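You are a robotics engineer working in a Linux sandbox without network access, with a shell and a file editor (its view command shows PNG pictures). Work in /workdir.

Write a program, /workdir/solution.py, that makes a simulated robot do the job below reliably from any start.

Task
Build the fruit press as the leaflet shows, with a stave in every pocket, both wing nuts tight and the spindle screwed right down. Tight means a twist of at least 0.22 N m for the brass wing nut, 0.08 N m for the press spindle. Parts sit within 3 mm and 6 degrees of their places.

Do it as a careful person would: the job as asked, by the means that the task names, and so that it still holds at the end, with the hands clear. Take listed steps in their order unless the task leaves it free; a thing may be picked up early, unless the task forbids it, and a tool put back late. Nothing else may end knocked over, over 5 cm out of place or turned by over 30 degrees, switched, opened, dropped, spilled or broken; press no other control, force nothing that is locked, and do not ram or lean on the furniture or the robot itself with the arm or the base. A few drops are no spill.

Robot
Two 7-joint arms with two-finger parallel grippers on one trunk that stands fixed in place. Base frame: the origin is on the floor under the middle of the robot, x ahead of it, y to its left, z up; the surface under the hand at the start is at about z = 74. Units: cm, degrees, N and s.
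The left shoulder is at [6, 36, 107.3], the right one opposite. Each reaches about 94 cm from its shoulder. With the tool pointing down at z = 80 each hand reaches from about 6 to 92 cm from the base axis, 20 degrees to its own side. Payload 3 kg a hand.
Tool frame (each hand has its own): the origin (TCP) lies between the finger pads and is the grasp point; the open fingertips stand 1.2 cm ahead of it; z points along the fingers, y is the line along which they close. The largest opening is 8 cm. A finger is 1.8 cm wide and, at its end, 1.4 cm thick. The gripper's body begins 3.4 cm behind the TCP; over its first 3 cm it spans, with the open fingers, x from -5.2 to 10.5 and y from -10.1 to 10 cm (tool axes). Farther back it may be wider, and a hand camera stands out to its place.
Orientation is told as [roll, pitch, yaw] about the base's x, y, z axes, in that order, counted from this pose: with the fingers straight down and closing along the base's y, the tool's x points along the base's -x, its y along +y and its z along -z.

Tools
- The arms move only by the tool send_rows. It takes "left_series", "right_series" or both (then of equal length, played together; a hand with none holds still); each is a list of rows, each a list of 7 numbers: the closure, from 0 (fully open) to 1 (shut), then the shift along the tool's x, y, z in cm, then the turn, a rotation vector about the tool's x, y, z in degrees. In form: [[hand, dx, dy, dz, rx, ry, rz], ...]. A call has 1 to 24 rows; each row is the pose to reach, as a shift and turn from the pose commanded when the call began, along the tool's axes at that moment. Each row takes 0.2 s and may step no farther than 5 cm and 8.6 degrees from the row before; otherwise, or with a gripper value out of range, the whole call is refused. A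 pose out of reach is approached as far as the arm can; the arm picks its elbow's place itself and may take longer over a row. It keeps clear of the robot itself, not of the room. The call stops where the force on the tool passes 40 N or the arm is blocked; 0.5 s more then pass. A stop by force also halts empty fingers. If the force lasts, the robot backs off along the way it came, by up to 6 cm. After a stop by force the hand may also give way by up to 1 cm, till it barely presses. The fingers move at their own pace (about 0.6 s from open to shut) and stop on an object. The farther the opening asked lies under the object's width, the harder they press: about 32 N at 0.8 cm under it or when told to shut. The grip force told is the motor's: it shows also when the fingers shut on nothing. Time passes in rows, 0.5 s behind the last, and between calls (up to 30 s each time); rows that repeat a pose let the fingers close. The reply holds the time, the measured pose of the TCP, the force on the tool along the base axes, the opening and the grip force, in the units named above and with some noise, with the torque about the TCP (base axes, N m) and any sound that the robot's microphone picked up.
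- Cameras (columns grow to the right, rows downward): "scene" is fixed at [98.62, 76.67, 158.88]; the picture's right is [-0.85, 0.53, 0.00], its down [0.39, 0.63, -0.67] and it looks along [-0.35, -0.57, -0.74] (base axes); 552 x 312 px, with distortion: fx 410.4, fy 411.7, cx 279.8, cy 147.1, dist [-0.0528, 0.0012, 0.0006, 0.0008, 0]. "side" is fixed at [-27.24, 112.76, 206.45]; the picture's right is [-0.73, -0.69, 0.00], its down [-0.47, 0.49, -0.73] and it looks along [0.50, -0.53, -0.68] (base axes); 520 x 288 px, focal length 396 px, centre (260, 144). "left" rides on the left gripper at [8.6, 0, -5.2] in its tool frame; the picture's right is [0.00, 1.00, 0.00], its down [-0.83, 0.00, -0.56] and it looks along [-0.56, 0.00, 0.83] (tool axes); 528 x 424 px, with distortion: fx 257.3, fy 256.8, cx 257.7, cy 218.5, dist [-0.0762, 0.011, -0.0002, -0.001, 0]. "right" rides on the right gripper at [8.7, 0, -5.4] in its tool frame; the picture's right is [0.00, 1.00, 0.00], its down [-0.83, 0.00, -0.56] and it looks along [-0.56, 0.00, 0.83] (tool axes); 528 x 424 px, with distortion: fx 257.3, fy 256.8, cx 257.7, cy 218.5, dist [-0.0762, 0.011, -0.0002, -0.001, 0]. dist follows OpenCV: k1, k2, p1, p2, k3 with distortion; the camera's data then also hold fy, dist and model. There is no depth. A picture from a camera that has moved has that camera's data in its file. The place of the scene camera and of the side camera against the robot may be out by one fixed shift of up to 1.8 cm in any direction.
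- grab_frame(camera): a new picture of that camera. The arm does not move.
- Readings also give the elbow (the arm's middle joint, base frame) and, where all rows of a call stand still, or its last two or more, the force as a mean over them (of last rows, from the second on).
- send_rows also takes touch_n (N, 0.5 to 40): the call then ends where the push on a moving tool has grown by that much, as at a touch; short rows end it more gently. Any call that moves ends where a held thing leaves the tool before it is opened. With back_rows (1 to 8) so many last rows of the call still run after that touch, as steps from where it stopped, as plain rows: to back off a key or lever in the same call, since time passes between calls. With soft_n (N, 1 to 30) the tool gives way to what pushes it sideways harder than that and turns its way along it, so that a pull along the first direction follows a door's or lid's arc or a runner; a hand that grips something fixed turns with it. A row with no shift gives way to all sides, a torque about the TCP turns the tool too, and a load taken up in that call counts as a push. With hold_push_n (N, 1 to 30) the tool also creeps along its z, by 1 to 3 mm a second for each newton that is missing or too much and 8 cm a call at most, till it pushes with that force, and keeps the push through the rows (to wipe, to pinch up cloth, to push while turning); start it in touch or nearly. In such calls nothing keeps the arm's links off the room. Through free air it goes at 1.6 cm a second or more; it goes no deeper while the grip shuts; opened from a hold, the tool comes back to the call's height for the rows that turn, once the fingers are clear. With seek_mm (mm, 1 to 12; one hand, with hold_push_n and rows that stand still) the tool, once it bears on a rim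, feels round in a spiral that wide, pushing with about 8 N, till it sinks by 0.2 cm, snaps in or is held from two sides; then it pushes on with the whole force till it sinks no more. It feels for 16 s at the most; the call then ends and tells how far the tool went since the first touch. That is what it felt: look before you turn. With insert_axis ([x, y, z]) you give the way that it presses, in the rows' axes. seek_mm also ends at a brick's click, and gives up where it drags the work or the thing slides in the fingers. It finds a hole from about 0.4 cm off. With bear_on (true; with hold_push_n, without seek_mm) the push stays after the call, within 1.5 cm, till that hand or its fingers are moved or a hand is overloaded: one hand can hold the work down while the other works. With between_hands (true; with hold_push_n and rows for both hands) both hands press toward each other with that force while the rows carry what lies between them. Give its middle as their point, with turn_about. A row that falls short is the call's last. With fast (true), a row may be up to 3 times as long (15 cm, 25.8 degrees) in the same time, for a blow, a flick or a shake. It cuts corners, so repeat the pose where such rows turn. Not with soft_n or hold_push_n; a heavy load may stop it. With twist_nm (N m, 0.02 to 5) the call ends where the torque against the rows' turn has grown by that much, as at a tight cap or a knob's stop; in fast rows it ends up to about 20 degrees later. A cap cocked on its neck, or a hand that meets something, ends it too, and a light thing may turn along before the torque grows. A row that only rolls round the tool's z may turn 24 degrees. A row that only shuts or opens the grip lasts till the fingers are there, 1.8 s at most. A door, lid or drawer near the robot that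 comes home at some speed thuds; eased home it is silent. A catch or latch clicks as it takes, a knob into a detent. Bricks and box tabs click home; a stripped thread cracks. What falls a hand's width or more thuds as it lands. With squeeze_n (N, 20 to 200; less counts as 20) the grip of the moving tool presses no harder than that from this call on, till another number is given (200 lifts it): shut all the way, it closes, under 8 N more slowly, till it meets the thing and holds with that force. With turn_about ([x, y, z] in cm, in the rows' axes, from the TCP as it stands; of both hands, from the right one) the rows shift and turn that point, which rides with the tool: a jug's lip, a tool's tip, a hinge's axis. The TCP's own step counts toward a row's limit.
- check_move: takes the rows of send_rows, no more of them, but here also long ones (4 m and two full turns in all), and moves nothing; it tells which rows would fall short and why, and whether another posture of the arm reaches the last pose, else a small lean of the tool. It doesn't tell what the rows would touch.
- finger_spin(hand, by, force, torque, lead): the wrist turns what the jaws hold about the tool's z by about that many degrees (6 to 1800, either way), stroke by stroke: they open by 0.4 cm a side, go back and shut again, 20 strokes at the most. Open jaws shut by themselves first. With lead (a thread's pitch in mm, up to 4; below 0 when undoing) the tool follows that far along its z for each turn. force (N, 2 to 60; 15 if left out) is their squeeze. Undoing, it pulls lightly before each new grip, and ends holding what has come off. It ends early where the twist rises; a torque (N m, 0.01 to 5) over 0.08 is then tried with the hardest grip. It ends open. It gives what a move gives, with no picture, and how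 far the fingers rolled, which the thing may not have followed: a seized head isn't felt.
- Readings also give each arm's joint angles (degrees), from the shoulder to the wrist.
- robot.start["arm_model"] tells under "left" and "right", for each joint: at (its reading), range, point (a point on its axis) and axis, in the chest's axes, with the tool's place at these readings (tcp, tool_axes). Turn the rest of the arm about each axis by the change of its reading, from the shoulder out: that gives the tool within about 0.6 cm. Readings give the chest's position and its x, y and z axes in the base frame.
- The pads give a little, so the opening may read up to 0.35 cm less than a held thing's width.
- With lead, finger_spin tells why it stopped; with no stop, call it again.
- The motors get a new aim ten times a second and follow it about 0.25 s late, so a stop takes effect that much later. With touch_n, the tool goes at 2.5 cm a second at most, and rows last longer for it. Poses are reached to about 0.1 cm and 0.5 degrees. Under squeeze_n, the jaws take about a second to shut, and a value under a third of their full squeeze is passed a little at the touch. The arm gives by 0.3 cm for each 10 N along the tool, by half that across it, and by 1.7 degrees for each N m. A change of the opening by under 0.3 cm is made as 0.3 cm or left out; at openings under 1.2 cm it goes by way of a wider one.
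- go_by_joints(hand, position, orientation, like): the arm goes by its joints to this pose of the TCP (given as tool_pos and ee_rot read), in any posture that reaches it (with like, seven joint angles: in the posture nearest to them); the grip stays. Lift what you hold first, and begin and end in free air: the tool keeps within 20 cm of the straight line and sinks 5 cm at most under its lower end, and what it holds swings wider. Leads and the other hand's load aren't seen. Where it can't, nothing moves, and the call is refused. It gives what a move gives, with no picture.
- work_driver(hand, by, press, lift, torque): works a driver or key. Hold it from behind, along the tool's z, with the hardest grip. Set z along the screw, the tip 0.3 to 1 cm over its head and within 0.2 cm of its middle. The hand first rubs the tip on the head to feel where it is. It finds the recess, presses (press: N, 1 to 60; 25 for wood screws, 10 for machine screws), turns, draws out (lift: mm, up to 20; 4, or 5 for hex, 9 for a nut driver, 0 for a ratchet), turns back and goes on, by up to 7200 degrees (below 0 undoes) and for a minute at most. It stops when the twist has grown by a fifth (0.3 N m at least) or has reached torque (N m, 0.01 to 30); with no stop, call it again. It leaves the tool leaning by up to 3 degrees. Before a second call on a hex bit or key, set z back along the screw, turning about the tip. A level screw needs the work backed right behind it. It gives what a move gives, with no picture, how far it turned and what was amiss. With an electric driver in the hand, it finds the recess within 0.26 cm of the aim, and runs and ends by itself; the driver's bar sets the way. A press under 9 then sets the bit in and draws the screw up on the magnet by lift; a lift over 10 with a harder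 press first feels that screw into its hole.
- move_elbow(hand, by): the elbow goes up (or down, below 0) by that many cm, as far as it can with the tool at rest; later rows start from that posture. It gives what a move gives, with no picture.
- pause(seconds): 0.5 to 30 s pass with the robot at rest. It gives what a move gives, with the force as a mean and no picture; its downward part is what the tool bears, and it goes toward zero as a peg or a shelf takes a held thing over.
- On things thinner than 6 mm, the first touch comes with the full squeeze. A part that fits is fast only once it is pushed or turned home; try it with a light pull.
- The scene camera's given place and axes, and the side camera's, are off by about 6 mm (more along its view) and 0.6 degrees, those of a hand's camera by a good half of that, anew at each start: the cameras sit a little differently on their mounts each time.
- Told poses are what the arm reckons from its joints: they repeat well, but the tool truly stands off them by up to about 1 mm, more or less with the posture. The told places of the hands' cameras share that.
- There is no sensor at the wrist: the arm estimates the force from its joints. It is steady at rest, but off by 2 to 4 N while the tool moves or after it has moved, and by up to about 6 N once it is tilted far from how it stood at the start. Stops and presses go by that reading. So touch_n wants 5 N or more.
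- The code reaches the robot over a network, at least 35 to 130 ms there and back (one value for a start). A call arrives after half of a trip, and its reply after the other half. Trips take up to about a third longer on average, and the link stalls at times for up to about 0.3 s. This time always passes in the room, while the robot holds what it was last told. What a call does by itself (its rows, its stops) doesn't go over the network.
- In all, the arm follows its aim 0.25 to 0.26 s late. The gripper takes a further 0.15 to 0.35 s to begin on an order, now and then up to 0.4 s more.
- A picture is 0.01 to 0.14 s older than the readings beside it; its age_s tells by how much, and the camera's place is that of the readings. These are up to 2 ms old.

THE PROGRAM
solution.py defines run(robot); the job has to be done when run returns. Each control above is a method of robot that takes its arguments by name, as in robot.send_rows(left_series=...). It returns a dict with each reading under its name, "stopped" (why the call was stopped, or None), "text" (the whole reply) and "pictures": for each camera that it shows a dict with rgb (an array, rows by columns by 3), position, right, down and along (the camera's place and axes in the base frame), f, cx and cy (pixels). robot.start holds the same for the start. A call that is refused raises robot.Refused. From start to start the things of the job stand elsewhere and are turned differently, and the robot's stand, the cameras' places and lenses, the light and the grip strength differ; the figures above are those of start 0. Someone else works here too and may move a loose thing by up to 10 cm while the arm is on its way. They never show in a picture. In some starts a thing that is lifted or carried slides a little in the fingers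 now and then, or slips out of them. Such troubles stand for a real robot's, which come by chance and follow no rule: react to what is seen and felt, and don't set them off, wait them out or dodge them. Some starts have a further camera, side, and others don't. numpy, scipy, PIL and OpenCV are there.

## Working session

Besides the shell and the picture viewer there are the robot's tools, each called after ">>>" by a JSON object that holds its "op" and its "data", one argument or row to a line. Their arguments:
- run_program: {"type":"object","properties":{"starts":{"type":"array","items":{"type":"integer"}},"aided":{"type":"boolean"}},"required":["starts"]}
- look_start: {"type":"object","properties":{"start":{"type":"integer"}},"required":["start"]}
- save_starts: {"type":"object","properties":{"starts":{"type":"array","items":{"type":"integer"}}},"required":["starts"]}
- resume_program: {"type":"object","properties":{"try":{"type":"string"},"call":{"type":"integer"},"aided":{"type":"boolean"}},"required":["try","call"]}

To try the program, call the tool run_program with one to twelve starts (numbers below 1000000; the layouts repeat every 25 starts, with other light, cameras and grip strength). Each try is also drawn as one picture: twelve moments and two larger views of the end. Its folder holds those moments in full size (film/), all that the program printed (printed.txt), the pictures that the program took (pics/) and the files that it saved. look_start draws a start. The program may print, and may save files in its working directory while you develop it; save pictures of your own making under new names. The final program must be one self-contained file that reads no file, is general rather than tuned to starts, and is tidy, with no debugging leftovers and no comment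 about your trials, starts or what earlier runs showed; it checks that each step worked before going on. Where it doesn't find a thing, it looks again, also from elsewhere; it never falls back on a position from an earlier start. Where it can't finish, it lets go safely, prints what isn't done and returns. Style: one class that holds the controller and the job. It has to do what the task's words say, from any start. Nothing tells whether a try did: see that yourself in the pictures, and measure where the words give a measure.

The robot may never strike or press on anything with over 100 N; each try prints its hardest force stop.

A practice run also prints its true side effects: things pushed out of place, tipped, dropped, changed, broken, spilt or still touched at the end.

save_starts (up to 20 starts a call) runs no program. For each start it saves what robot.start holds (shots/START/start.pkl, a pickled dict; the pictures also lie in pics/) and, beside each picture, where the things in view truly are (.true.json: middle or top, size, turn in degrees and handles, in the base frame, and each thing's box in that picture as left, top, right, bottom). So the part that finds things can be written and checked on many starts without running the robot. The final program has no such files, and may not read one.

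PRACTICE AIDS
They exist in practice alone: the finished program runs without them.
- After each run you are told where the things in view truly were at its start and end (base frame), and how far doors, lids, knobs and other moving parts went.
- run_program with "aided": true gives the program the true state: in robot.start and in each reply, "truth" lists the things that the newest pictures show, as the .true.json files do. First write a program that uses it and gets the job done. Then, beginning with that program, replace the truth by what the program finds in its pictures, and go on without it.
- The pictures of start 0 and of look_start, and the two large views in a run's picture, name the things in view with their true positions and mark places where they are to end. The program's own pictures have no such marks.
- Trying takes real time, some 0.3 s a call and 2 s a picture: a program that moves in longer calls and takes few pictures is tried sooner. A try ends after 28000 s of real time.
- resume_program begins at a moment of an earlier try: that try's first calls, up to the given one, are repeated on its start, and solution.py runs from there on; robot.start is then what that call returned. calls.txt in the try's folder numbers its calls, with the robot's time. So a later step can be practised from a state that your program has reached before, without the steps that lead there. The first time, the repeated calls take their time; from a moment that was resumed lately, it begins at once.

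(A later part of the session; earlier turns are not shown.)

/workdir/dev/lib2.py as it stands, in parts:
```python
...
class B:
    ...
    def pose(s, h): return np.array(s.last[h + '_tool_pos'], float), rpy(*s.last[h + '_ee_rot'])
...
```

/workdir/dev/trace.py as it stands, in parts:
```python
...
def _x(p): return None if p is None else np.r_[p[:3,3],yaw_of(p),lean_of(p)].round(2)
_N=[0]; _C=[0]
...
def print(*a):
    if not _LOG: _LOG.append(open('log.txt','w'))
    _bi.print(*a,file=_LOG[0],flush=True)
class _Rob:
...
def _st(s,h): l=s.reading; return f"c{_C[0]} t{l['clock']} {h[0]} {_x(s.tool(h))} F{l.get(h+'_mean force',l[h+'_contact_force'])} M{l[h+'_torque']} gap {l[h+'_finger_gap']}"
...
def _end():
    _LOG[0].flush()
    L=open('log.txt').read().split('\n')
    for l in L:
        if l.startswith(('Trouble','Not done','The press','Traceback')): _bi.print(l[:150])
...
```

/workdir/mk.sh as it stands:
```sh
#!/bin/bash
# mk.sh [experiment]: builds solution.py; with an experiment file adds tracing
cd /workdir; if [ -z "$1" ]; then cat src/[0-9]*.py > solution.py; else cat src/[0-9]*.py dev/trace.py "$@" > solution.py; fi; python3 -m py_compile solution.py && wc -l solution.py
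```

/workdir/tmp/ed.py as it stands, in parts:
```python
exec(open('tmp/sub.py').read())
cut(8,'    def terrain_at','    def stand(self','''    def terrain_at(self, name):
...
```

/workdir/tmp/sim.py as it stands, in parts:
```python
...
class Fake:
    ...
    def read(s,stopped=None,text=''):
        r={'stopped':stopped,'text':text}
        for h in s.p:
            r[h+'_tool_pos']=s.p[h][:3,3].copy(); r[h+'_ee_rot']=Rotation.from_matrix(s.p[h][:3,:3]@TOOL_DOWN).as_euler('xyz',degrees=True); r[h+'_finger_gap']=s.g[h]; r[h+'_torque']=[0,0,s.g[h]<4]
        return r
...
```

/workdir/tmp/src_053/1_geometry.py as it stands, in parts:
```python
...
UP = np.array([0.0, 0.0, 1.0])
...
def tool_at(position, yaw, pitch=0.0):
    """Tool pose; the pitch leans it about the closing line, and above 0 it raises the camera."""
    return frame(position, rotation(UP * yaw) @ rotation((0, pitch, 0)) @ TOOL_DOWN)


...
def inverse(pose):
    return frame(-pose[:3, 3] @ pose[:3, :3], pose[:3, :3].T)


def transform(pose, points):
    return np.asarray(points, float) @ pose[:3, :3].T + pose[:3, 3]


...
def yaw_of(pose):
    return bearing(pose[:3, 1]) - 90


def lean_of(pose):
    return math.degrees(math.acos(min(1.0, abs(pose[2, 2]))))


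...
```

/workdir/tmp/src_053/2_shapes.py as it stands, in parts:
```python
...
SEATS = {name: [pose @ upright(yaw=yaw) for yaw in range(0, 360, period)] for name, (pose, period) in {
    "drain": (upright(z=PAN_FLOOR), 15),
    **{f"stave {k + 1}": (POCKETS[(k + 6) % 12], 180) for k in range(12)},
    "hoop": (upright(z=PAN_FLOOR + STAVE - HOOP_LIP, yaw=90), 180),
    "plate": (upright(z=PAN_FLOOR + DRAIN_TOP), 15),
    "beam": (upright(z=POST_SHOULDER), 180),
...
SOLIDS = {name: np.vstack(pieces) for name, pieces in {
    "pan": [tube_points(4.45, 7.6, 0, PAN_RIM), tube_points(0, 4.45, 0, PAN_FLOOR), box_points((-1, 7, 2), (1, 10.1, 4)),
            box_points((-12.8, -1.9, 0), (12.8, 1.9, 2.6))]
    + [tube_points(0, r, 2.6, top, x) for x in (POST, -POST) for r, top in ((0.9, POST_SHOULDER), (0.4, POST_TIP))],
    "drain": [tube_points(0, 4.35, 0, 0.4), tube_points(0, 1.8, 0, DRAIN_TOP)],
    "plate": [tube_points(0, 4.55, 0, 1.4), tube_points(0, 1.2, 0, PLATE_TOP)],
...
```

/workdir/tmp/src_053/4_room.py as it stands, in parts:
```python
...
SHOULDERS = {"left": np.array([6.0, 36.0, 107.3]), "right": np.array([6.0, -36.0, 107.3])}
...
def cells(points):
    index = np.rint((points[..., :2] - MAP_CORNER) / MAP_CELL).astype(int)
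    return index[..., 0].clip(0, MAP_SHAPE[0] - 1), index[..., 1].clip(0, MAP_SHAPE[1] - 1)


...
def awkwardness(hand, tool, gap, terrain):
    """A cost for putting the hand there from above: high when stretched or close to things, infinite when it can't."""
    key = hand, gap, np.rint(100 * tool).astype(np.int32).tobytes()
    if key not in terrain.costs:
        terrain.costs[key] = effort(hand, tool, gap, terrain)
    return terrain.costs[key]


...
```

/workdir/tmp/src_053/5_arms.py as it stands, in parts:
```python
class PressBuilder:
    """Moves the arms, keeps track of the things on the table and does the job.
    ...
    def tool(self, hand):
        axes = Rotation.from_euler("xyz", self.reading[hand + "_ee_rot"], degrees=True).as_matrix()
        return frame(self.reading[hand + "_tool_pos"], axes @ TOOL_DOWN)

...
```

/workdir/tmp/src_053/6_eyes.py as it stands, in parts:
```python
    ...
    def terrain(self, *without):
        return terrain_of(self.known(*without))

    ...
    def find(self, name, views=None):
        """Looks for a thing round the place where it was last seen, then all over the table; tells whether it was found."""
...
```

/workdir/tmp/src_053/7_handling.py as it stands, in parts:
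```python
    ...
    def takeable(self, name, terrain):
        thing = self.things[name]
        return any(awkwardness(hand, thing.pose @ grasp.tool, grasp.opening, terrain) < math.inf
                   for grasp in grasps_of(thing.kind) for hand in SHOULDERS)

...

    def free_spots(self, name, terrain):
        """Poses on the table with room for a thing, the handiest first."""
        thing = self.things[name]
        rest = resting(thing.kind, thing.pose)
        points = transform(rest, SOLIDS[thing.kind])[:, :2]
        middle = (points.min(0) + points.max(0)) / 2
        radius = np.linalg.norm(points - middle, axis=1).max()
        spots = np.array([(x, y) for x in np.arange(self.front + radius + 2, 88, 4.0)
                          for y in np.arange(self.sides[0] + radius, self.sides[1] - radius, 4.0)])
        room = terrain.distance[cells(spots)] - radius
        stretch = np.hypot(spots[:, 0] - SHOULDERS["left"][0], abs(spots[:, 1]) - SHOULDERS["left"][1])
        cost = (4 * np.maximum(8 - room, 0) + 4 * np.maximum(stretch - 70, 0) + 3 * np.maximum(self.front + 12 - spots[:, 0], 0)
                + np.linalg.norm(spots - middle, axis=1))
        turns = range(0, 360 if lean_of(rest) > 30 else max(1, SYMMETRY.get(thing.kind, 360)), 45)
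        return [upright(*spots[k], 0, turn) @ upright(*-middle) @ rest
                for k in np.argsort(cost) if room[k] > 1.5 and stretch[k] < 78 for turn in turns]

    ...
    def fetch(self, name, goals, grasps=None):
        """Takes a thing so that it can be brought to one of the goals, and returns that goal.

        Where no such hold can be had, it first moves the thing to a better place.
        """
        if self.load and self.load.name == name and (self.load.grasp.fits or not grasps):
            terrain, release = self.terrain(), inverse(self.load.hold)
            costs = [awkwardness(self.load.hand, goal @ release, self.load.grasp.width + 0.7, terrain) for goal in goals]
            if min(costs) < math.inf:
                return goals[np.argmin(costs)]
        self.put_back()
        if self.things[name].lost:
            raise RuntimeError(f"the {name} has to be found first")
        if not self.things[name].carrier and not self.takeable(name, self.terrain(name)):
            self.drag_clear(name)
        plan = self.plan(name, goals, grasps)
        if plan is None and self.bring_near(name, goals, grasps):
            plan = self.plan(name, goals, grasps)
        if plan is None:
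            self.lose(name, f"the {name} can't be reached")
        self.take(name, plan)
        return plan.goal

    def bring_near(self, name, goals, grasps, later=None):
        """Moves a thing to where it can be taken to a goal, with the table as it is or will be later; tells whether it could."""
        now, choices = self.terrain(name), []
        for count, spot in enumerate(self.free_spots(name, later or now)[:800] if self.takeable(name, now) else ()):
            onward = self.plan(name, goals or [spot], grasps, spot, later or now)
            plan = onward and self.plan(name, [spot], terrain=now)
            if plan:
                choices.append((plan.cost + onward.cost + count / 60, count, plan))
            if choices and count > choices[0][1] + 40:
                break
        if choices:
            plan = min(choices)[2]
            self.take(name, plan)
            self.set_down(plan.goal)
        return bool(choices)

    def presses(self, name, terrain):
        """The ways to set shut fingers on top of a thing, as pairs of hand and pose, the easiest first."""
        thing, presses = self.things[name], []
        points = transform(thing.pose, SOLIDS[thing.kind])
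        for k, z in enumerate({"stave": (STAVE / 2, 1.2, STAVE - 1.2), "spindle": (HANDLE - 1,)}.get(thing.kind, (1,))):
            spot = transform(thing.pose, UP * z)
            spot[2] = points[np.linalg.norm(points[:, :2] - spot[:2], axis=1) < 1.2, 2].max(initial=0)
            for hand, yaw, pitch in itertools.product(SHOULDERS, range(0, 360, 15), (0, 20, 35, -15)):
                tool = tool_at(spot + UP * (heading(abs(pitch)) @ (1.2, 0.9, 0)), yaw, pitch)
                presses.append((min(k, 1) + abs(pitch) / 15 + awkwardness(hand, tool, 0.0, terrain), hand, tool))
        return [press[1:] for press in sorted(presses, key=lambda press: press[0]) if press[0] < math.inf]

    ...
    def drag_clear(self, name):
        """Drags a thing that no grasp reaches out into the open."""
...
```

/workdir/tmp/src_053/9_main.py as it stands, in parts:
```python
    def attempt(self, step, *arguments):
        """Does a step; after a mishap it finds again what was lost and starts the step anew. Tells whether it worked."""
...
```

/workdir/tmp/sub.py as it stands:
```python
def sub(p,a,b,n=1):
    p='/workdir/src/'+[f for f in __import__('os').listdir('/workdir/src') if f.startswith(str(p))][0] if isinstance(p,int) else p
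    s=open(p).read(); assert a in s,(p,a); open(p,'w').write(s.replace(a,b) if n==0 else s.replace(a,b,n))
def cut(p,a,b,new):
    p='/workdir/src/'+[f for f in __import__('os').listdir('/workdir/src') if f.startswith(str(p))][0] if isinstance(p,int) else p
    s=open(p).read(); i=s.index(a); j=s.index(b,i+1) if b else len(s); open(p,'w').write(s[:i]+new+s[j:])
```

```bash
cd /workdir && sed -n 478,640p runs/053_start85/log.txt | grep -v "roll \|grip \|^ *v96 fit.*xx" | cut -c1-230 | head -90
```

```text
===== fasten ('first nut',) c 521 t 804.9 v 94
     v95 fit share 0.95 moved [0.03 0.01 0.  ] [0.   0.   0.25] 
     v95 fit share 0.95 moved [0.03 0.01 0.  ] [0.   0.   0.23] 
     v95 fit share 0.95 moved [0.03 0.01 0.  ] [0.   0.   0.23] 
    lower left -0.02 err [-0.02 -0.03] [-0.12  0.08 -0.12] c527 t815.4 r [  71.99  -20.04   75.43 -167.7     0.14] F[1.3, 0.4, 1.8] M[-0.13, 0.22, -0.03] gap 3.23
  took first nut cost 2.9 at [ 72.01 -20.01  74.    12.42   0.  ] c530 t818.8 r [  71.97  -20.07   78.4  -167.2     0.14] F[0.2, 0.1, 0.1] M[-0.21, 0.17, 0.13] gap 1.57
     v96 fit share 0.67 moved [ 0.   -0.01 -0.02] [ 0.06 -0.24  0.05] 
     v96 fit share 0.71 moved [ 0.   -0.02 -0.02] [ 0.11 -0.14  4.64] 
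     v96 fit share 0.67 moved [ 0.   -0.01 -0.02] [ 0.07 -0.24 -4.94] 
     v96 fit share 0.65 moved [0.25 0.26 0.21] [-0.08 -0.31 -0.19] 
     v96 fit share 0.65 moved [0.25 0.27 0.21] [-0.08 -0.31 -0.2 ] 
     v96 fit share 0.63 moved [-0.01 -0.15  0.33] [-5.17  5.17 -4.07] 
     v96 fit share 0.40 moved [ 0.14  0.06 -0.06] [-6.09  6.59 -2.81] 
     v96 fit share 0.29 moved [ 0.23  0.43 -0.1 ] [ -3.8    3.21 -14.06] 
     v96 fit share 0.28 moved [-0.29 -0.11  0.08] [ 1.21 -0.87  5.96] 
    hold [0.02 0.01 1.46] [  -0.44    0.13 -179.26]
     v96 fit share 0.95 moved [ 0.05 -0.04  0.  ] [0.   0.   0.36] 
    pan True [  65.63    4.15   74.   -246.44    0.  ]
    lower left 0.34 err [-0.02  0.01] [-0.03 -0.    0.15] c539 t831.6 r [  61.19   14.25   90.85 -131.8     0.32] F[0.7, 0.1, 1.5] M[-0.15, 0.12, -0.09] gap 1.57 stop
      !! 553 send_rows ['stopped in row 16 (right hand): the torque grew by the amount asked; the commanded pose is now the measured one']
    twist 0.01 drop 0.03 spring 0.00
    twist 0.01 drop 0.01 spring 0.00
    twist 0.00 drop 0.00 spring 0.00
    twist 0.00 drop 0.00 spring 0.00
    twist 0.01 drop 0.02 spring 0.00
      !! 608 send_rows ['stopped in row 3 (right hand): the torque grew by the amount asked; the commanded pose is now the measured one']
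    twist 0.00 drop 0.01 spring 0.00
    twist 0.01 drop 0.02 spring 0.00
    twist 0.00 drop 0.00 spring 0.00
    twist 0.01 drop 0.01 spring 0.00
    twist 0.00 drop 0.01 spring 0.00
      !! 633 send_rows ['stopped in row 16 (right hand): the torque grew by the amount asked; the commanded pose is now the measured one']
    twist 0.21 drop 0.19 spring 0.24
    twist 0.30 drop 0.31 spring 0.29
    twist 0.45 drop 0.54 spring 0.35
    twist 0.59 drop 0.59 spring 0.59
== STATE fastenfirstnut after call 645
The first nut is in place.
===== fasten ('second nut',) c 645 t 1024.5 v 96
  DRAG second nut at [ 58.28 -25.88  74.    52.5    0.  ] right [ 58.28 -25.88  77.25  60.     0.  ] [ 2.   -3.46  0.  ]
    lower left 0.16 err [ 0.22 -0.01] [ 0.17 -0.1   0.2 ] c648 t1035.3 r [ 58.5  -25.89  76.71  60.2    0.2 ] F[0.3, -0.8, 4.2] M[-0.16, 0.11, -0.01] gap 0.0
     v99 fit share 0.00 moved [0. 0. 0.] [0. 0. 0.] 
     v99 fit share 0.00 moved [0. 0. 0.] [0. 0. 0.] 
     v99 fit share 0.00 moved [0. 0. 0.] [0. 0. 0.] 
     v99 fit share 0.00 moved [0. 0. 0.] [0. 0. 0.] 
     v99 fit share 0.00 moved [0. 0. 0.] [0. 0. 0.] 
     v99 fit share 0.00 moved [0. 0. 0.] [0. 0. 0.] 
     v99 fit share 0.00 moved [0. 0. 0.] [0. 0. 0.] 
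     v99 fit share 0.00 moved [0. 0. 0.] [0. 0. 0.] 
     v99 fit share 0.00 moved [0. 0. 0.] [0. 0. 0.] 
     v99 fit share 0.00 moved [0. 0. 0.] [0. 0. 0.] 
     v99 fit share 0.00 moved [0. 0. 0.] [0. 0. 0.] 
     v99 fit share 0.00 moved [0. 0. 0.] [0. 0. 0.] 
     v99 fit share 0.00 moved [0. 0. 0.] [0. 0. 0.] 
     v99 fit share 0.00 moved [0. 0. 0.] [0. 0. 0.] 
     v99 fit share 0.00 moved [0. 0. 0.] [0. 0. 0.] 
     v99 fit share 0.00 moved [0. 0. 0.] [0. 0. 0.] 
     v99 fit share 0.00 moved [0. 0. 0.] [0. 0. 0.] 
     v99 fit share 0.00 moved [0. 0. 0.] [0. 0. 0.] 
     v99 fit share 0.00 moved [0. 0. 0.] [0. 0. 0.] 
     v99 fit share 0.00 moved [0. 0. 0.] [0. 0. 0.] 
     v99 fit share 0.00 moved [0. 0. 0.] [0. 0. 0.] 
     v99 fit share 0.00 moved [0. 0. 0.] [0. 0. 0.] 
     v99 fit share 0.00 moved [0. 0. 0.] [0. 0. 0.] 
     v99 fit share 0.00 moved [0. 0. 0.] [0. 0. 0.] 
     v99 fit share 0.00 moved [0. 0. 0.] [0. 0. 0.] 
     v99 fit share 0.00 moved [0. 0. 0.] [0. 0. 0.] 
     v99 fit share 0.00 moved [0. 0. 0.] [0. 0. 0.] 
Trouble: the second nut did not follow the fingers.
     v102 fit share 0.00 moved [0. 0. 0.] [0. 0. 0.] 
     v102 fit share 0.00 moved [0. 0. 0.] [0. 0. 0.] 
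     v102 fit share 0.00 moved [0. 0. 0.] [0. 0. 0.] 
     v102 fit share 0.00 moved [0. 0. 0.] [0. 0. 0.] 
     v102 fit share 0.00 moved [0. 0. 0.] [0. 0. 0.] 
     v102 fit share 0.00 moved [0. 0. 0.] [0. 0. 0.] 
     v102 fit share 0.00 moved [0. 0. 0.] [0. 0. 0.] 
     v102 fit share 0.00 moved [0. 0. 0.] [0. 0. 0.] 
     v102 fit share 0.00 moved [0. 0. 0.] [0. 0. 0.] 
     v102 fit share 0.00 moved [0. 0. 0.] [0. 0. 0.] 
     v102 fit share 0.00 moved [0. 0. 0.] [0. 0. 0.] 
     v102 fit share 0.00 moved [0. 0. 0.] [0. 0. 0.] 
     v102 fit share 0.00 moved [0. 0. 0.] [0. 0. 0.] 
     v102 fit share 0.00 moved [0. 0. 0.] [0. 0. 0.] 
     v102 fit share 0.00 moved [0. 0. 0.] [0. 0. 0.] 
     v102 fit share 0.00 moved [0. 0. 0.] [0. 0. 0.] 
     v102 fit share 0.00 moved [0. 0. 0.] [0. 0. 0.] 
     v102 fit share 0.00 moved [0. 0. 0.] [0. 0. 0.] 
     v102 fit share 0.00 moved [0. 0. 0.] [0. 0. 0.] 
     v102 fit share 0.00 moved [0. 0. 0.] [0. 0. 0.] 
     v102 fit share 0.00 moved [0. 0. 0.] [0. 0. 0.] 
```

```bash
cd /workdir && cat src/6_*.py
```

```text
    # ------------------------------------------------------------ eyes

    def known(self, *without):
        """The things whose places on the table and in the press are known, apart from those named."""
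        without += (self.load.name,) if self.load else ()
        return [thing for name, thing in self.things.items() if name not in without and not (thing.lost and thing.kind == "stave")]

    def terrain(self, *without):
        return terrain_of(self.known(*without))

    def gap_to(self, names, points):
        """How near the points come to the things of those names, seen from above."""
        return terrain_of([self.things[name] for name in names]).distance[cells(points)].min()

    def cover(self, near, *without):
        """Points on whatever may hide something near a pose from a camera."""
        points = [transform(thing.pose, SOLIDS[thing.kind]) for thing in self.known("leaflet", *without) if apart(thing.pose, near) < 24]
        if self.load and self.load.name not in without:
            points.append(transform(self.tool(self.load.hand) @ self.load.hold, SOLIDS[self.things[self.load.name].kind]))
        return np.vstack(points) if points else None

    def look(self, hand):
        self.send(hand, [np.eye(4)])
        self.check_load(hand)
        picture = self.robot.grab_frame(camera=hand)["pictures"][hand]
        return make_view(picture, self.lens[hand], self.tool(hand), self.gap(hand))

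    def look_at(self, hand, point, distance=24.0, turn=0.0, aside=0.0, pitches=(12, 0, -10, -20, -30)):
        """A picture of a point from the side that is turned so far from the shoulder's; None if the arm can't get there."""
        terrain = self.terrain()
        for pitch in pitches:
            tool = tool_at(point, bearing(point - SHOULDERS[hand]) + turn, pitch)
            tool = tool @ frame((0, aside, 0) - CAMERA - distance * CAMERA_AXIS)
            tool = raised(tool, max(0.0, 2.0 - self.headroom(hand, tool, terrain)))
            if slack(hand, tool) > 0.5:
                self.travel(hand, tool)
                return self.look(hand)
        return None

    def overview(self, sway=0.0):
        """Two pictures of the table from each hand; the sway moves the places that they are taken from."""
        views = []
        for hand, side in (("right", -1), ("left", 1)):
            for camera, pitch in (((50 + sway, side * (20 - sway), 120 - sway), 14), ((62 - sway, side * (42 + sway), 116), 8)):
                self.travel(hand, tool_at(camera, 0, pitch) @ frame(-CAMERA))
                views.append(self.look(hand))
            if self.lens[hand].table_hue is None:
                self.lens[hand].table_hue = table_hue(views[-2:])
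        return views

    def close_views(self, point, distance=24.0, count=2, first=0):
        """Pictures of a point from different sides, taken by the nearer hand if it is free; the first sides may be left out."""
        views = []
        for hand in sorted(SHOULDERS, key=lambda hand: np.linalg.norm(point - SHOULDERS[hand]) + 30 * bool(self.load and self.load.hand == hand)):
            for turn in np.sign(WRIST_MIDDLE[hand]) * np.array([-15, 60, 150, -95, 20][first:]):
                views += filter(None, [self.look_at(hand, point, distance, turn)])
                if len(views) == count - first:
                    return views
        return views

    def note(self, name, kind, pose, carrier=None):
        self.things[name] = SimpleNamespace(name=name, kind=kind, pose=pose, carrier=carrier, lost=False, misses=0)

    def lose(self, name, trouble):
        self.things[name].lost, self.things[name].carrier = True, None
        raise RuntimeError(trouble)

    def fitted(self, name):
        return self.things[name].carrier == "pan"

    def riders(self, name):
        return [thing for thing in self.things.values() if thing.carrier == name]

    def shift(self, name, pose):
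        """Notes a new pose of a thing and of all that stands in it."""
        for thing in self.riders(name):
            thing.pose = pose @ inverse(self.things[name].pose) @ thing.pose
        self.things[name].pose = pose

    def candidates(self, name, kind, views, around=None):
        """Where the pictures seem to show a thing, near a point or anywhere on the table, the likeliest first."""
        region = (self.front - 1, 103, -72, 68)
        if around is not None:
            region = (max(region[0], around[0] - 17), around[0] + 17, around[1] - 17, around[1] + 17)
        others = [thing for thing in self.known(name) if thing.carrier != name and not thing.lost]
        distance, matches = terrain_of(others).distance, []
        staves = [transform(thing.pose, SOLIDS["stave"]) for thing in others if thing.kind == "stave"]
        cover = np.vstack(staves) if staves else None
        if kind == "stave":
            solids = {thing.name: transform(thing.pose, SOLIDS[thing.kind]) for thing in others if thing.kind != "leaflet"}
            alike = np.vstack([points for other, points in solids.items() if self.things[other].kind in ("stave", "plate", "nut")])
            return [pose for score, pose in detect_staves(views, region, np.vstack(list(solids.values())), alike) if score > 0.1]
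        if kind == "pan":
            matches = [match for some in [views] + [[view] for view in views] for match in detect(some, kind, region, cover=cover)]
            return [fit(views, shape_of(kind), pose, (1, 1, 0, 0, 0, 6), (12, 8, 5, 3), cover=cover)[0]
                    for score, pose in sorted(matches, key=lambda match: -match[0])[:3]]
        for pattern in ("lying spindle", "standing spindle") if kind == "spindle" else (kind,):
            for score, pose in detect(views, pattern, region, 3, lambda at: distance[cells(at)] >= ROOM.get(pattern, 0), cover=cover):
                if pattern == "lying spindle":
                    pose = pose @ SPINDLE_LYING
                elif pattern == "standing spindle" and apart(pose, self.things["block"].pose) < 1.5:
                    pose = raised(pose, BLOCK_TOP - HUB_BOTTOM)
                elif pattern == "standing spindle" and apart(pose, self.things["block"].pose) > 8:
                    continue
                matches.append((score, pose))
        return [pose for score, pose in sorted(matches, key=lambda match: -match[0])[:4]]

    def survey(self):
        """Finds every thing: the large ones in an overview, so that they can't be taken for small ones, then those from near by."""
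        views = self.first_views = self.overview()
        self.front, self.things = table_front(views), {}
        for kind in ("pan", "leaflet", "beam", "hoop", "rack", "plate", "block", "drain"):
            if kind == "leaflet":
                pose = detect(views, kind, (self.things["pan"].pose[0, 3] + 8, 115, -30, 45), yaws=np.arange(-14, 15, 2))[0][1]
            else:
                pose = self.candidates(kind, kind, views)[0]
            self.note(kind, kind, pose)
            for k, slot in enumerate(SLOTS if kind == "rack" else ()):
                self.note(f"stave {k + 1}", "stave", pose @ slot, "rack")
        block = self.things["block"].pose
        views = views + self.close_views(transform(block, UP * 2), 28)
        for name in ("first nut", "second nut", "spindle"):
            self.note(name, name.split()[-1], block)
            if not self.find(name, views):
                raise RuntimeError(f"the {name} is nowhere to be seen")
        across = np.concatenate([transform(thing.pose, SOLIDS[thing.kind])[:, 1] for thing in self.known()])
        self.sides = [table_side(self.first_views, self.front, start) for start in (across.min() - 2, across.max() + 2)]

    def inspect(self, name, count=1):
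        """Measures a thing from near by; tells whether it is where it was last seen."""
        thing = self.things[name]
        middle = transform(thing.pose, (SOLIDS[thing.kind].min(0) + SOLIDS[thing.kind].max(0)) / 2)
        views = self.close_views(middle, 18 + SOLIDS[thing.kind][:, 0].max() / 2, count)
        return bool(views) and self.measure(name, views)

    def homes(self, name):
        """The places that are made for a part, each with the thing that it is in."""
        base = {"stave": "rack", "spindle": "block"}.get(self.things[name].kind)
        taken = [thing.pose for thing in self.riders("rack")]
        seats = {"rack": SLOTS, "block": [upright(z=BLOCK_TOP - HUB_BOTTOM, yaw=yaw) for yaw in range(0, 180, 30)]}.get(base, [])
        homes = [(base, self.things[base].pose @ seat) for seat in seats] + [("pan", self.things["pan"].pose @ seat) for seat in SEATS.get(name, [])[:6]]
        return [(base, pose) for base, pose in homes if base != "rack" or all(apart(pose, other) > 1 for other in taken)]

    def shown_at(self, name, home, views):
        """A part's pose in a place that is made for it, and how well the pictures show it there; 0 if they don't."""
        kind, cover = self.things[name].kind, self.cover(home, name)
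        threaded = kind in THREADS
        spread = (0.1, 0.1, 0.5 * threaded, 0, 0, 10 * threaded)
        pose, share, _ = fit(views, shape_of(kind), home, spread, (10, 7, 5, 3, 2)[0 if threaded else 2:], cover=cover)
        shown = share > 0.45 and apart(pose, home) < 0.4 and colour_share(views, kind, pose, cover) > 0.22
        return pose if threaded else home, share * shown

    def find_at_home(self, name, views):
        """Tells whether a part has come to rest in a place that is made for it, near where it was last seen."""
        thing = self.things[name]
        pose, share, base = best_fit([(None, 0, None)] + [(*self.shown_at(name, home, views), base)
                                                          for base, home in self.homes(name) if apart(home, thing.pose) < 14])
        if share:
            thing.pose, thing.carrier = pose, base
        return share > 0

    def find_ajar(self, name, views):
        """Tells whether one of the flat parts rests on the press, aslant or beside its seat."""
        thing = self.things[name]
        seat = self.things["pan"].pose @ SEATS[name][0]
        if apart(seat, thing.pose) > 14:
            return False
        cover = self.cover(seat, name)
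        pose, share, _ = best_fit(fit(views, shape_of(thing.kind), raised(seat, height), (1, 1, 1, 8, 8, 8 * bool(SYMMETRY[thing.kind])),
                                      (18, 13, 9, 7, 5, 3, 2), cover=cover) for height in (0.5, 1.5, 2.5))
        found = share > 0.6 and colour_share(views, thing.kind, pose, cover) > 0.4
        if found:
            thing.pose = pose
        return found

    def find(self, name, views=None):
        """Looks for a thing round the place where it was last seen, then all over the table; tells whether it was found."""
        thing = self.things[name]
        last, thing.lost, thing.carrier = thing.pose, False, None
        for attempt in range(4):
            around = None if attempt % 2 or views else last[:3, 3]
            views = views or (self.overview(2.0 * attempt) if around is None else self.close_views(around, 30 + 2 * attempt))
            if around is not None and self.find_at_home(name, views):
                return True
            if around is not None and name in ("drain", "hoop", "plate", "beam") and self.find_ajar(name, views):
                return True
            if thing.kind == "stave" and around is not None:
                views += self.close_views(around, 30 + 2 * attempt, 4, len(views))
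            for pose in self.candidates(name, thing.kind, views, around):
                if thing.kind == "rack":
                    pose = pose @ upright(yaw=180 * (abs(wrapped(yaw_of(pose) - yaw_of(last))) > 90))
                self.shift(name, pose)
                if self.inspect(name, 3 if thing.kind == "stave" else 1):
                    return True
            self.shift(name, last)
            views = None
        thing.lost = True
        return False

    def empty_pockets(self):
        filled = [thing.pose for thing in self.riders("pan") if thing.kind == "stave"]
        return [k for k in range(12) if all(apart(self.things["pan"].pose @ POCKETS[k], pose) > 1 for pose in filled)]

    def fit_pan(self, views, mount_spread=None):
        """Measures the pan where it was last seen, and an uncalibrated camera's mount with it; tells whether it is there."""
        pan, spread, empty = self.things["pan"].pose, (1, 1, 0, 0, 0, 4), self.empty_pockets()
        cover = self.cover(pan, "pan")
        if not mount_spread and not views[0].lens.calibrated:
            mount_spread = (0.3, 0.3, 0.7, 0.3, 0.3, 0.3)

        def shape(eye):
            sharp = [(pan_edges(empty), "R"), (post_edges(eye, not self.fitted("beam")), "any")]
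            return sharp if len(empty) > 6 else sharp + edges_of("pan", eye)

        def fine(pose, _, mount):
            return fit(views, shape, pose, spread, (3, 2.5, 2, 1.5), cover=cover, mount_spread=mount_spread, mount=mount)

        pose, share, mount = fine(pan, 0, None)
        if share < 0.85 or mount_spread:
            rough = [fit(views, shape_of("pan"), pan, spread, (16, 11, 7, 4, 3), cover=cover, mount_spread=loose) for loose in {None, mount_spread}]
            pose, share, mount = best_fit([(pose, share, mount)] + [fine(*start) for start in rough])
        there = share > (0.58 if self.riders("pan") and apart(pose, pan) < 0.3 else 0.72)
        if there:
            self.shift("pan", pose)
            if mount_spread:
                views[0].lens.mount = mount
        return there

    def calibrate(self, hand):
        """Finds how the hand's camera sits on its mount, from pictures of the pan taken all round."""
        middle, way = transform(self.things["pan"].pose, UP * PAN_RIM), np.sign(WRIST_MIDDLE[hand])
        views = [self.look_at(hand, middle, distance, way * turn, aside, pitches)
                 for turn, distance, aside, pitches in ((-85, 24, 0, (12, 0)), (0, 23, 10, (0, -10, -20)), (0, 27, -10, (0, -10, -20)),
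                                                        (85, 24, 0, (12, 0)), (170, 23, 9, (15, 25)), (170, 26, -9, (25, 15)))]
        views = [view for view in views if view]
        if len(views) < 3 or not self.fit_pan(views, (0.5, 0.5, 0.7, 0.5, 0.5, 0.5)):
            self.lose("pan", "the pan is not where it was seen")
        self.lens[hand].calibrated = True

    def measure(self, name, views):
        """Measures a thing on the table where it was last seen; tells whether it is there."""
        thing = self.things[name]
        if thing.kind == "pan":
            return self.fit_pan(views)
        if thing.kind == "spindle":
            return self.measure_spindle(views)
        if thing.kind == "stave":
            return self.measure_stave(name, views)
        staves = [inverse(thing.pose) @ stave.pose for stave in self.riders(name)]
        shape = functools.partial(rack_edges, staves=staves) if name == "rack" else shape_of(thing.kind)
        turn = 0 if thing.kind in ("drain", "plate") else 8
        cover = self.cover(thing.pose, name)
        pose, share, _ = best_fit(fit(views, shape, thing.pose, (1, 1, 0, 0, 0, turn), (26, 18, 12, 8, 5, 3, 2, 1.5)[first:], cover=cover)
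                                  for first in (4, 2, 0))
        if share > 0.45:
            self.shift(name, pose)
        return share > 0.45 or thing.kind == "nut" and self.measure_fallen_nut(name, views)

    def measure_fallen_nut(self, name, views):
        thing = self.things[name]
        cover = self.cover(thing.pose, name)
        pose, share, _ = best_fit(fit(views, shape_of("nut"), upright(*thing.pose[:2, 3], TABLE, yaw) @ lying, (1, 1, 0.05, 8, 8, 20),
                                      (12, 8, 5, 3, 2, 1.5), cover=cover) for lying in NUT_LYING for yaw in range(0, 360, 30))
        if share > 0.82:
            thing.pose = resting("nut", pose)
        return share > 0.82

    def confirm(self, name, view):
        if not self.measure(name, [view]):
            self.lose(name, f"the {name} is not where it was seen")

    def measure_spindle(self, views):
        """The spindle either stands or lies on its hub, with either end of its handle down and its tip pointing either way."""
        thing = self.things["spindle"]
        lying, cover = lean_of(thing.pose) > 45, self.cover(thing.pose, "spindle")
        hub = upright(z=HANDLE - 1)
        spread = (0.6, 0.02, 0.6, 0.3, 6, 3) if lying else (0.6, 0.6, 0.05, 0, 0, 10)
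        shape, ways = shape_of("spindle", inverse(hub)), [thing.pose @ hub] + [thing.pose @ hub @ frame(0.7 * UP, rotation((0, 180, 0)))] * lying
        pose, share, _ = best_fit(fit(views, shape, way @ upright(yaw=roll), spread, reaches, way[:3, :3], cover) for way in ways
                                  for roll in (-9, 0, 9) for reaches in ((5, 4, 3, 2), (12, 8, 5, 3, 2), (24, 17, 12, 8, 5, 3, 2)))
        if share < 0.6 or lying and colour_share(views, "handle", pose @ inverse(hub), cover) < 0.2:
            return False
        thing.pose = upright(*transform(pose, UP)[:2], TABLE, bearing(pose[:3, 2]) + 90) @ SPINDLE_LYING if lying else pose @ inverse(hub)
        return True

    def measure_stave(self, name, views):
        """A stave outside the rack may lie any way: several pictures tell how, and a single one only checks it."""
        thing, middle = self.things[name], upright(z=STAVE / 2)
        shape, cover, pose = shape_of("stave", inverse(middle)), self.cover(thing.pose, name), thing.pose @ middle
        choices = [thing.pose]
        if len(views) > 1:
            for steps in ([upright(yaw=roll) for roll in range(0, 180, 30)], [upright(z=shift) for shift in (0, -1.6, 1.6)]):
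                pose = best_fit(fit(views, shape, pose @ step, (1, 1, 1, 10, 10, 30), (12, 8, 5, 3, 2), (pose @ step)[:3, :3], cover) for step in steps)[0]
            pose = max((pose @ inverse(middle) @ flip for flip in STAVE_FLIPS), key=lambda flipped: flipped[2, 2])
            level = [resting("stave", pose), resting("stave", pose @ upright(yaw=90)), upright(*pose[:2, 3], TABLE, yaw_of(pose))]
            level += [raised(rest, RACK_TOP) for rest in level]
            choices = [rest for rest in level if abs(transform(rest - pose, [0 * UP, STAVE * UP])).max() < 0.7] or [pose]
        pose, share, _ = best_fit(fit(views, shape, choice @ middle, (0.3, 0.3, 0, 0, 0, 3), (6, 4, 3, 2), cover=cover) for choice in choices)
        if share < 0.5 or colour_share(views, "stave", pose @ inverse(middle), cover) < 0.45:
            return False
        thing.pose = pose @ inverse(middle)
        return True

    def measure_load(self, view):
        """Measures how the part sits in the fingers, where it may have slid or swung; tells whether it was seen."""
        load, axes = self.load, view.tool[:3, :3]
        kind, hold = self.things[load.name].kind, load.hold
        if kind == "stave" and load.grasp.fits:
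            pose = fit([view], shape_of("stave tip", hold), view.tool, (0.4, 0, 0.05, 0, 3, 0), (16, 8, 4, 2), axes)[0]
            pose, share, _ = fit([view], shape_of("held stave", hold), pose, (0.05, 0.08, 0.03, 0.5, 0.3, 0.7), (4, 3, 2), axes)
        else:
            play, turn = (0.03, 5 if load.grasp.fits else 0.7) if kind in THREADS else (0.15, 0.7)
            shape = shape_of(kind, hold)
            steady = best_fit(fit([view], shape, view.tool @ upright(yaw=yaw), (play, 0.05, 0.08, 0.2, 0.4, turn), (7, 5, 3, 2), axes)
                              for yaw in (0, turn, -turn))
            slid = best_fit(fit([view], shape, raised(view.tool, -drop), (0.3, 0.08, 0.3, 0.5, 3, turn), (18, 13, 9, 7, 5, 3, 2)[first:], axes)
                            for drop in (0, 0.5, 1.0) for first in (0, 3))
            way = np.linalg.norm(transform(slid[0] - view.tool, hold[:3, 3]))
            pose, share, _ = slid if slid[1] > steady[1] + 0.08 + 0.06 * way else steady
        if share > 0.45:
            load.hold = inverse(view.tool) @ pose @ hold
        return share > 0.45
```

```bash
cd /workdir && cat tmp/w11.py; cat dev/off.py; for s in 86 87; do sed -n 30,90p runs/053_start$s/log.txt | grep -v "fit share" | cut -c1-220; echo; done
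```

```text
exec(open('/workdir/dev/off.py').read())
R=sys.argv[1]; ims=[]
for k in sys.argv[2:]:
    ims.append(loadv(R+f'/v{int(k):03d}*').rgb[::-1,::-1,::-1].astype(np.uint8).copy())
tile(ims,3,'tmp/a.png')
# offline helpers
import glob,pickle,json,sys,time
import os
_src=''.join(open(_f).read() for _f in sorted(glob.glob('/workdir/src/[0-9]*.py'))); _fn=f'/workdir/tmp/all.py'; open(_fn,'w').write(_src); exec(compile(_src,_fn,'exec'))
np.set_printoptions(precision=3,suppress=True,linewidth=170)
def toolof(r,h): return frame(r[h+'_tool_pos'],Rotation.from_euler('xyz',r[h+'_ee_rot'],degrees=True).as_matrix()@TOOL_DOWN)
def lenses(): return {h:SimpleNamespace(mount=np.zeros(6),table_hue=np.zeros(2)) for h in ('left','right')}
def loadv(f,ls=None):
    f=sorted(glob.glob(f))[0]; d=pickle.load(open(f,'rb')); h='left' if '_left' in f else 'right'
    if ls is None:
        l=SimpleNamespace(mount=d['mount'],table_hue=d['hue'])
    else: l=ls[h]
    l.place=d['place'] if 'place' in d else transform(inverse(toolof(d['read'],h)),d['pic']['position'])
    v=make_view(d['pic'],l,toolof(d['read'],h),d['read'][h+'_finger_gap']); v.hand=h; v.d=d; return v
def tile(ims,cols,out):
    H=max(i.shape[0] for i in ims); W=max(i.shape[1] for i in ims)
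    ims=[cv2.copyMakeBorder(i,0,H-i.shape[0],0,W-i.shape[1],0) for i in ims]
    while len(ims)%cols: ims.append(np.zeros_like(ims[0]))
    cv2.imwrite(out,np.vstack([np.hstack(ims[k:k+cols]) for k in range(0,len(ims),cols)]))
def draw(v,shape,pose,sc=3,pad=25,hidden=None):
    im=cv2.resize(v.rgb[:,:,::-1].astype(np.uint8),None,fx=sc,fy=sc,interpolation=cv2.INTER_CUBIC); U=[]; eye=camera_pose(v)[:3,3]
    for E,ch in shape(transform(inverse(pose),eye)):
        P=transform(pose,E[:,:3]); px=project(v,P); ok=in_sight(v,px)
        if hidden: ok&=~hidden(P,eye)
        uv=(px+0.5)*sc-0.5; U.append(uv[ok])
        for u,o in zip(uv,ok): cv2.circle(im,(int(round(u[0])),int(round(u[1]))),1,(0,255,0) if o else (255,0,0),-1)
    U=np.vstack(U)
    if not len(U): return im[:50,:50]
    lo=np.maximum(U.min(0)-pad,0).astype(int); hi=(U.max(0)+pad).astype(int)
    return im[lo[1]:hi[1],lo[0]:hi[0]]
def xyz(p): return np.r_[p[:3,3],yaw_of(p),lean_of(p)].round(2)
===== prepare_pan () c 30 t 50.6 v 9
    pan True [  79.82   12.09   74.   -177.71    0.  ]
    lower left 0.07 err [0.01 0.03] [0.   0.   0.41] c40 t69.7 l [ 79.83  12.12  78.72 -42.3    0.  ] F[0.2, -0.2, 2.8] M[-0.25, 0.06, 0.21] gap 3.15
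    pan True [  68.46    8.71   74.   -225.87    0.  ]
    pan True [  68.01    8.46   74.   -225.88    0.  ]
    lower left -0.03 err [0.07 0.03] [ 0.    0.1  -0.02] c62 t112.7 l [ 68.08   8.49  78.62 -90.9    0.1 ] F[-1.5, 0.4, 1.2] M[-0.01, -0.04, 0.07] gap 3.15
      !! 65 send_rows ['stopped in row 5 (left hand): the force on the tool passed its limit at 40 N (the readings are from after the stop); the commanded pose is now the measured one']
    pan True [  68.65    7.83   74.   -235.42    0.  ]
    pan True [  68.3     7.99   74.   -235.24    0.  ]
    pan True [  68.22    7.96   74.   -235.26    0.  ]

===== prepare_pan () c 30 t 51.0 v 9
    pan True [ 71.03  15.56  74.   -87.89   0.  ]
    lower left 0.02 err [0.   0.02] [-0.   -0.1   0.02] c51 t88.7 r [62.76 -3.58 75.65 -1.3   0.1 ] F[-1.1, 0.2, 1.4] M[-0.02, 0.01, 0.12] gap 3.78
    grip 2.3
  took spindle cost 3.1 at [58.36 -3.5  75.19 88.68 90.  ] c55 t93.9 r [64.77 -0.67 78.53 -1.3   0.  ] F[0.9, 0.5, -1.8] M[-0.09, 0.14, -0.02] gap 2.3
    lower left 0.77 err [0.13 0.01] [-0.07  0.07  0.23] c57 t100.4 r [ 64.93 -43.14  75.62  42.5    0.  ] F[-0.8, 0.1, 0.3] M[-0.01, -0.03, 0.03] gap 2.3 stop
    pan True [ 70.98  15.64  74.   -88.41   0.  ]
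    lower left 0.02 err [-0.04  0.01] [-0.14 -0.15 -0.09] c67 t115.9 l [ 70.94  15.65  78.67 -43.5    0.2 ] F[1.0, -0.8, 1.6] M[0.01, 0.18, -0.11] gap 3.24
      !! 70 send_rows ['stopped in row 6 (left hand): the force on the tool passed its limit at 40 N (the readings are from after the stop); the commanded pose is now the measured one']
    pan True [ 69.39  14.1   74.   -81.36   0.  ]
    pan True [ 69.39  14.15  74.   -81.25   0.  ]
    lower left 0.05 err [-0.01 -0.06] [ 0.12  0.16 -0.15] c88 t151.0 l [ 69.38  14.09  78.7  -36.4    0.2 ] F[2.1, -2.0, 4.7] M[0.06, 0.46, 0.05] gap 3.2
```

```bash
cd /workdir && python3 tmp/w11.py runs/053_start85 5 6 97 98 99 100 101 102 103
```

```text
(no output)
```

View /workdir/tmp/a.png

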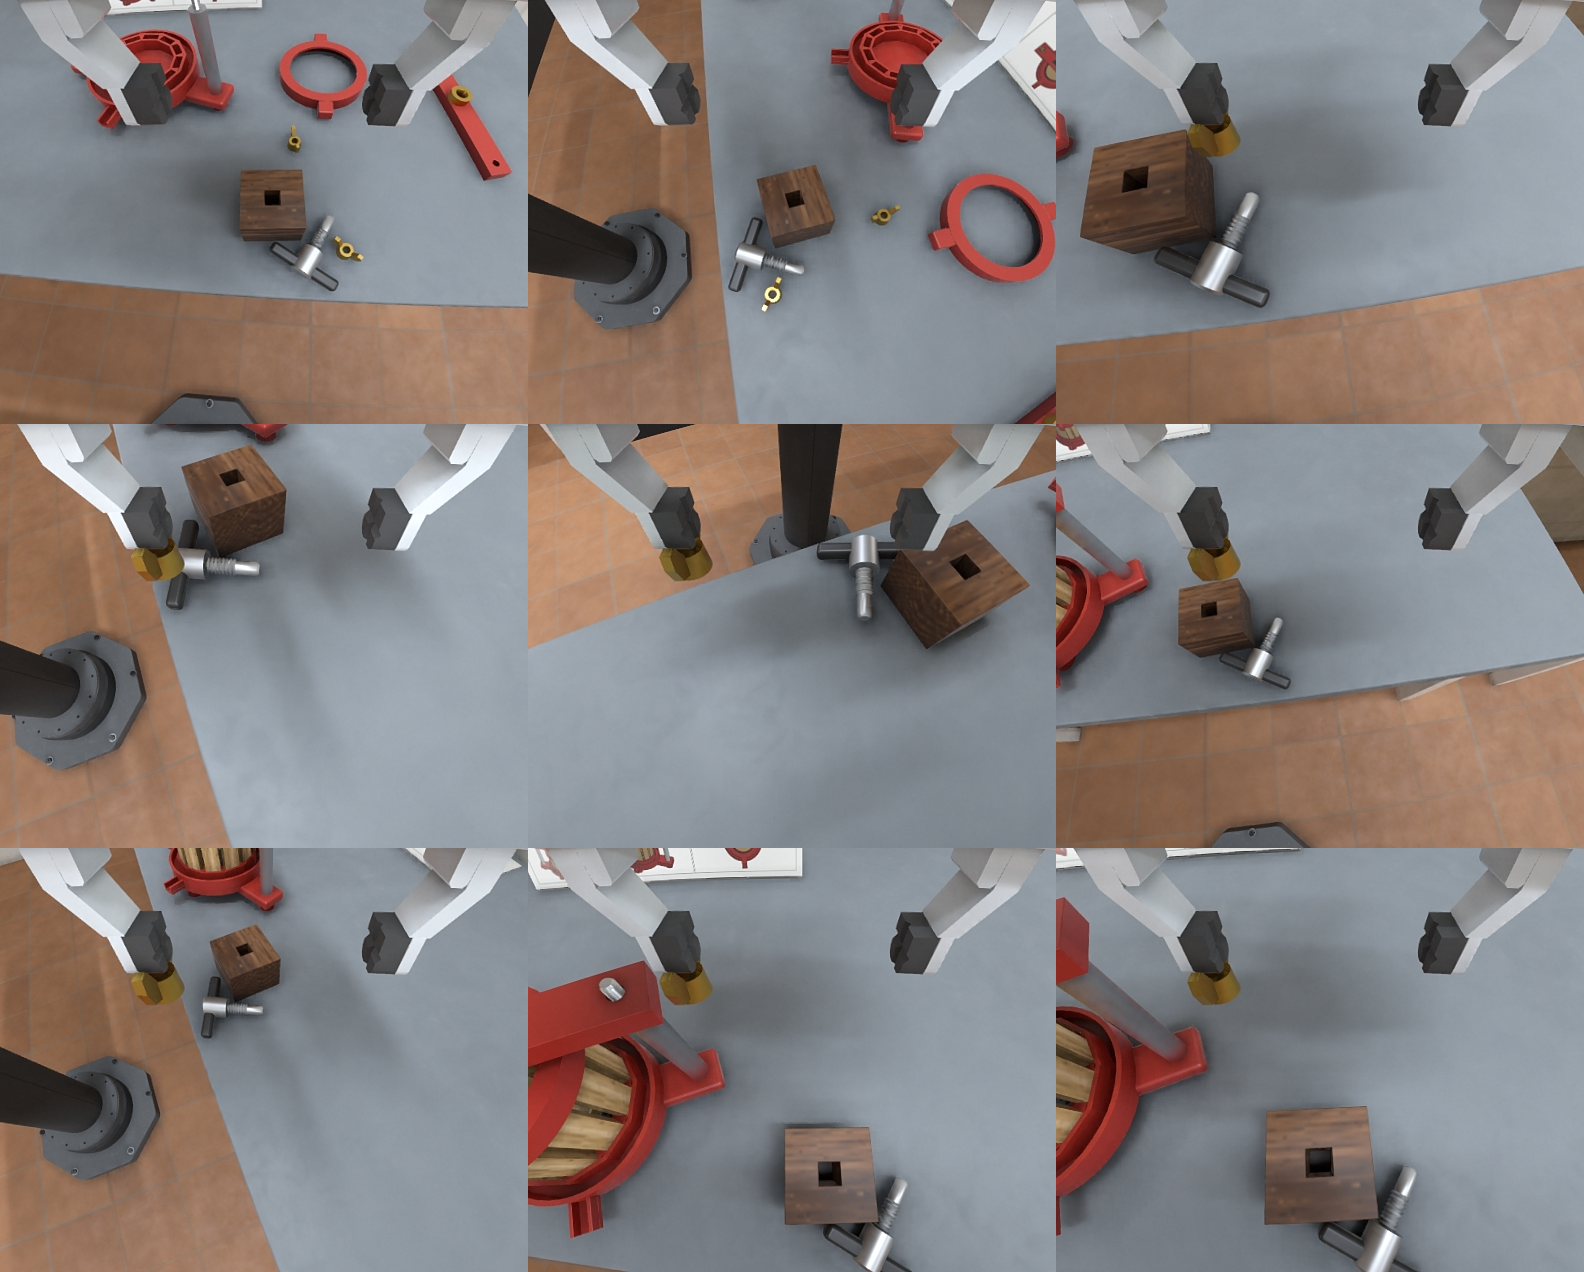

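```bash
cd /workdir && python3 - <<'E'
exec(open('tmp/sub.py').read())
sub(7,'''    def free_spots(self, name, terrain):
        """Poses on the table with room for a thing, the handiest first."""''','''    def free_spots(self, name, *terrains):
        """Poses on the table with room for a thing, the handiest first."""''')
sub(7,'''        room = terrain.distance[cells(spots)] - radius
''','''        room = np.min([terrain.distance[cells(spots)] for terrain in terrains], 0) - radius
''')
sub(7,'''self.free_spots(name, later or now)[:800]''','''self.free_spots(name, now, later or now)[:800]''')
sub(7,'''        if not self.things[name].carrier and not self.takeable(name, self.terrain(name)):
            self.drag_clear(name)
''','''        if not self.things[name].carrier and not self.takeable(name, self.terrain(name)) and not self.make_room(name):
            self.drag_clear(name)
''')
sub(7,'''    def presses(self, name, terrain):
        """The ways to set shut fingers on top of a thing, as pairs of hand and pose, the easiest first."""
        thing, presses = self.things[name], []
        points = transform(thing.pose, SOLIDS[thing.kind])
''','''    def make_room(self, name):
        """Moves a loose part away that keeps the hands off a thing; tells whether it could."""
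        loose = [other for other in SEATS if other != name and not self.things[other].carrier and not self.things[other].lost]
        return any(self.takeable(name, self.terrain(name, other)) and self.bring_near(other, None, None) for other in loose)

    def presses(self, name, terrain):
        """The ways to set shut fingers on top of a thing, as pairs of hand and pose, the easiest first.

        They have to bridge a nut's wings, for a finger that comes between them sticks there.
        """
        thing, presses = self.things[name], []
        points = transform(thing.pose, SOLIDS[thing.kind])
        yaws = yaw_of(thing.pose) + np.array([60, 120, 240, 300]) if thing.kind == "nut" and lean_of(thing.pose) < 30 else range(0, 360, 15)
''')
sub(7,'''itertools.product(SHOULDERS, range(0, 360, 15), (0, 20, 35, -15))''','''itertools.product(SHOULDERS, yaws, (0, 20, 35, -15))''')
E
cat > dev/x13.py <<'E'
_send=PressBuilder.send
def run(robot):
    try:
        b=PressBuilder(_Rob(robot)); b.attempt(b.survey)
        def sl(s,hand,grasp,goal,opening):
            def sd(ss,h,steps,**o):
                if ss.opening[h]==8.0 and ss.aim[h][2,3]<80 and len(steps)>6:
                    a=ss.aim[h]; prev=np.eye(4)
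                    for k in range(2,len(steps)+3,3):
                        st=[inverse(prev)@p for p in steps[k-2:k+1]]
                        if not st: break
                        r=_send(ss,h,st,**o); prev=prev@st[-1]; print('      slide',k,_st(ss,h))
                        if r: return r
                    return r
                r=_send(ss,h,steps,**o)
                if ss.tool(h)[2,3]<80: print('      pan step',len(steps),_st(ss,h))
                return r
            PressBuilder.send=sd
            try: return _sl(s,hand,grasp,goal,opening)
            finally: PressBuilder.send=_send
        _sl=PressBuilder.slide_pan; PressBuilder.slide_pan=sl
        b.attempt(b.prepare_pan)
        name=max(('first nut','second nut'),key=lambda n:b.terrain(n).distance[cells(b.things[n].pose[:3,3])])
        for rel in (90,60,120,45,75,105):
            def pr(s,n,terrain):
                th=s.things[n]; out=[]
                for h in SHOULDERS:
                    for y in (rel,rel+180):
                        t=tool_at(th.pose[:3,3]+UP*3.25,yaw_of(th.pose)+y); out.append((awkwardness(h,t,0.0,terrain),h,t))
                return [o[1:] for o in sorted(out,key=lambda o:o[0]) if o[0]<math.inf]
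            PressBuilder.presses=pr
            before=_x(b.things[name].pose)
            try: b.drag_clear(name); print('CASE',rel,'ok',before,_x(b.things[name].pose),'v',_N[0])
            except RuntimeError as e:
                print('CASE',rel,e,before,'v',_N[0])
                if not b.find(name): break
    except BaseException: print(_tb.format_exc())
    _end()
E
./mk.sh dev/x13.py
```

```text
1994 solution.py
```

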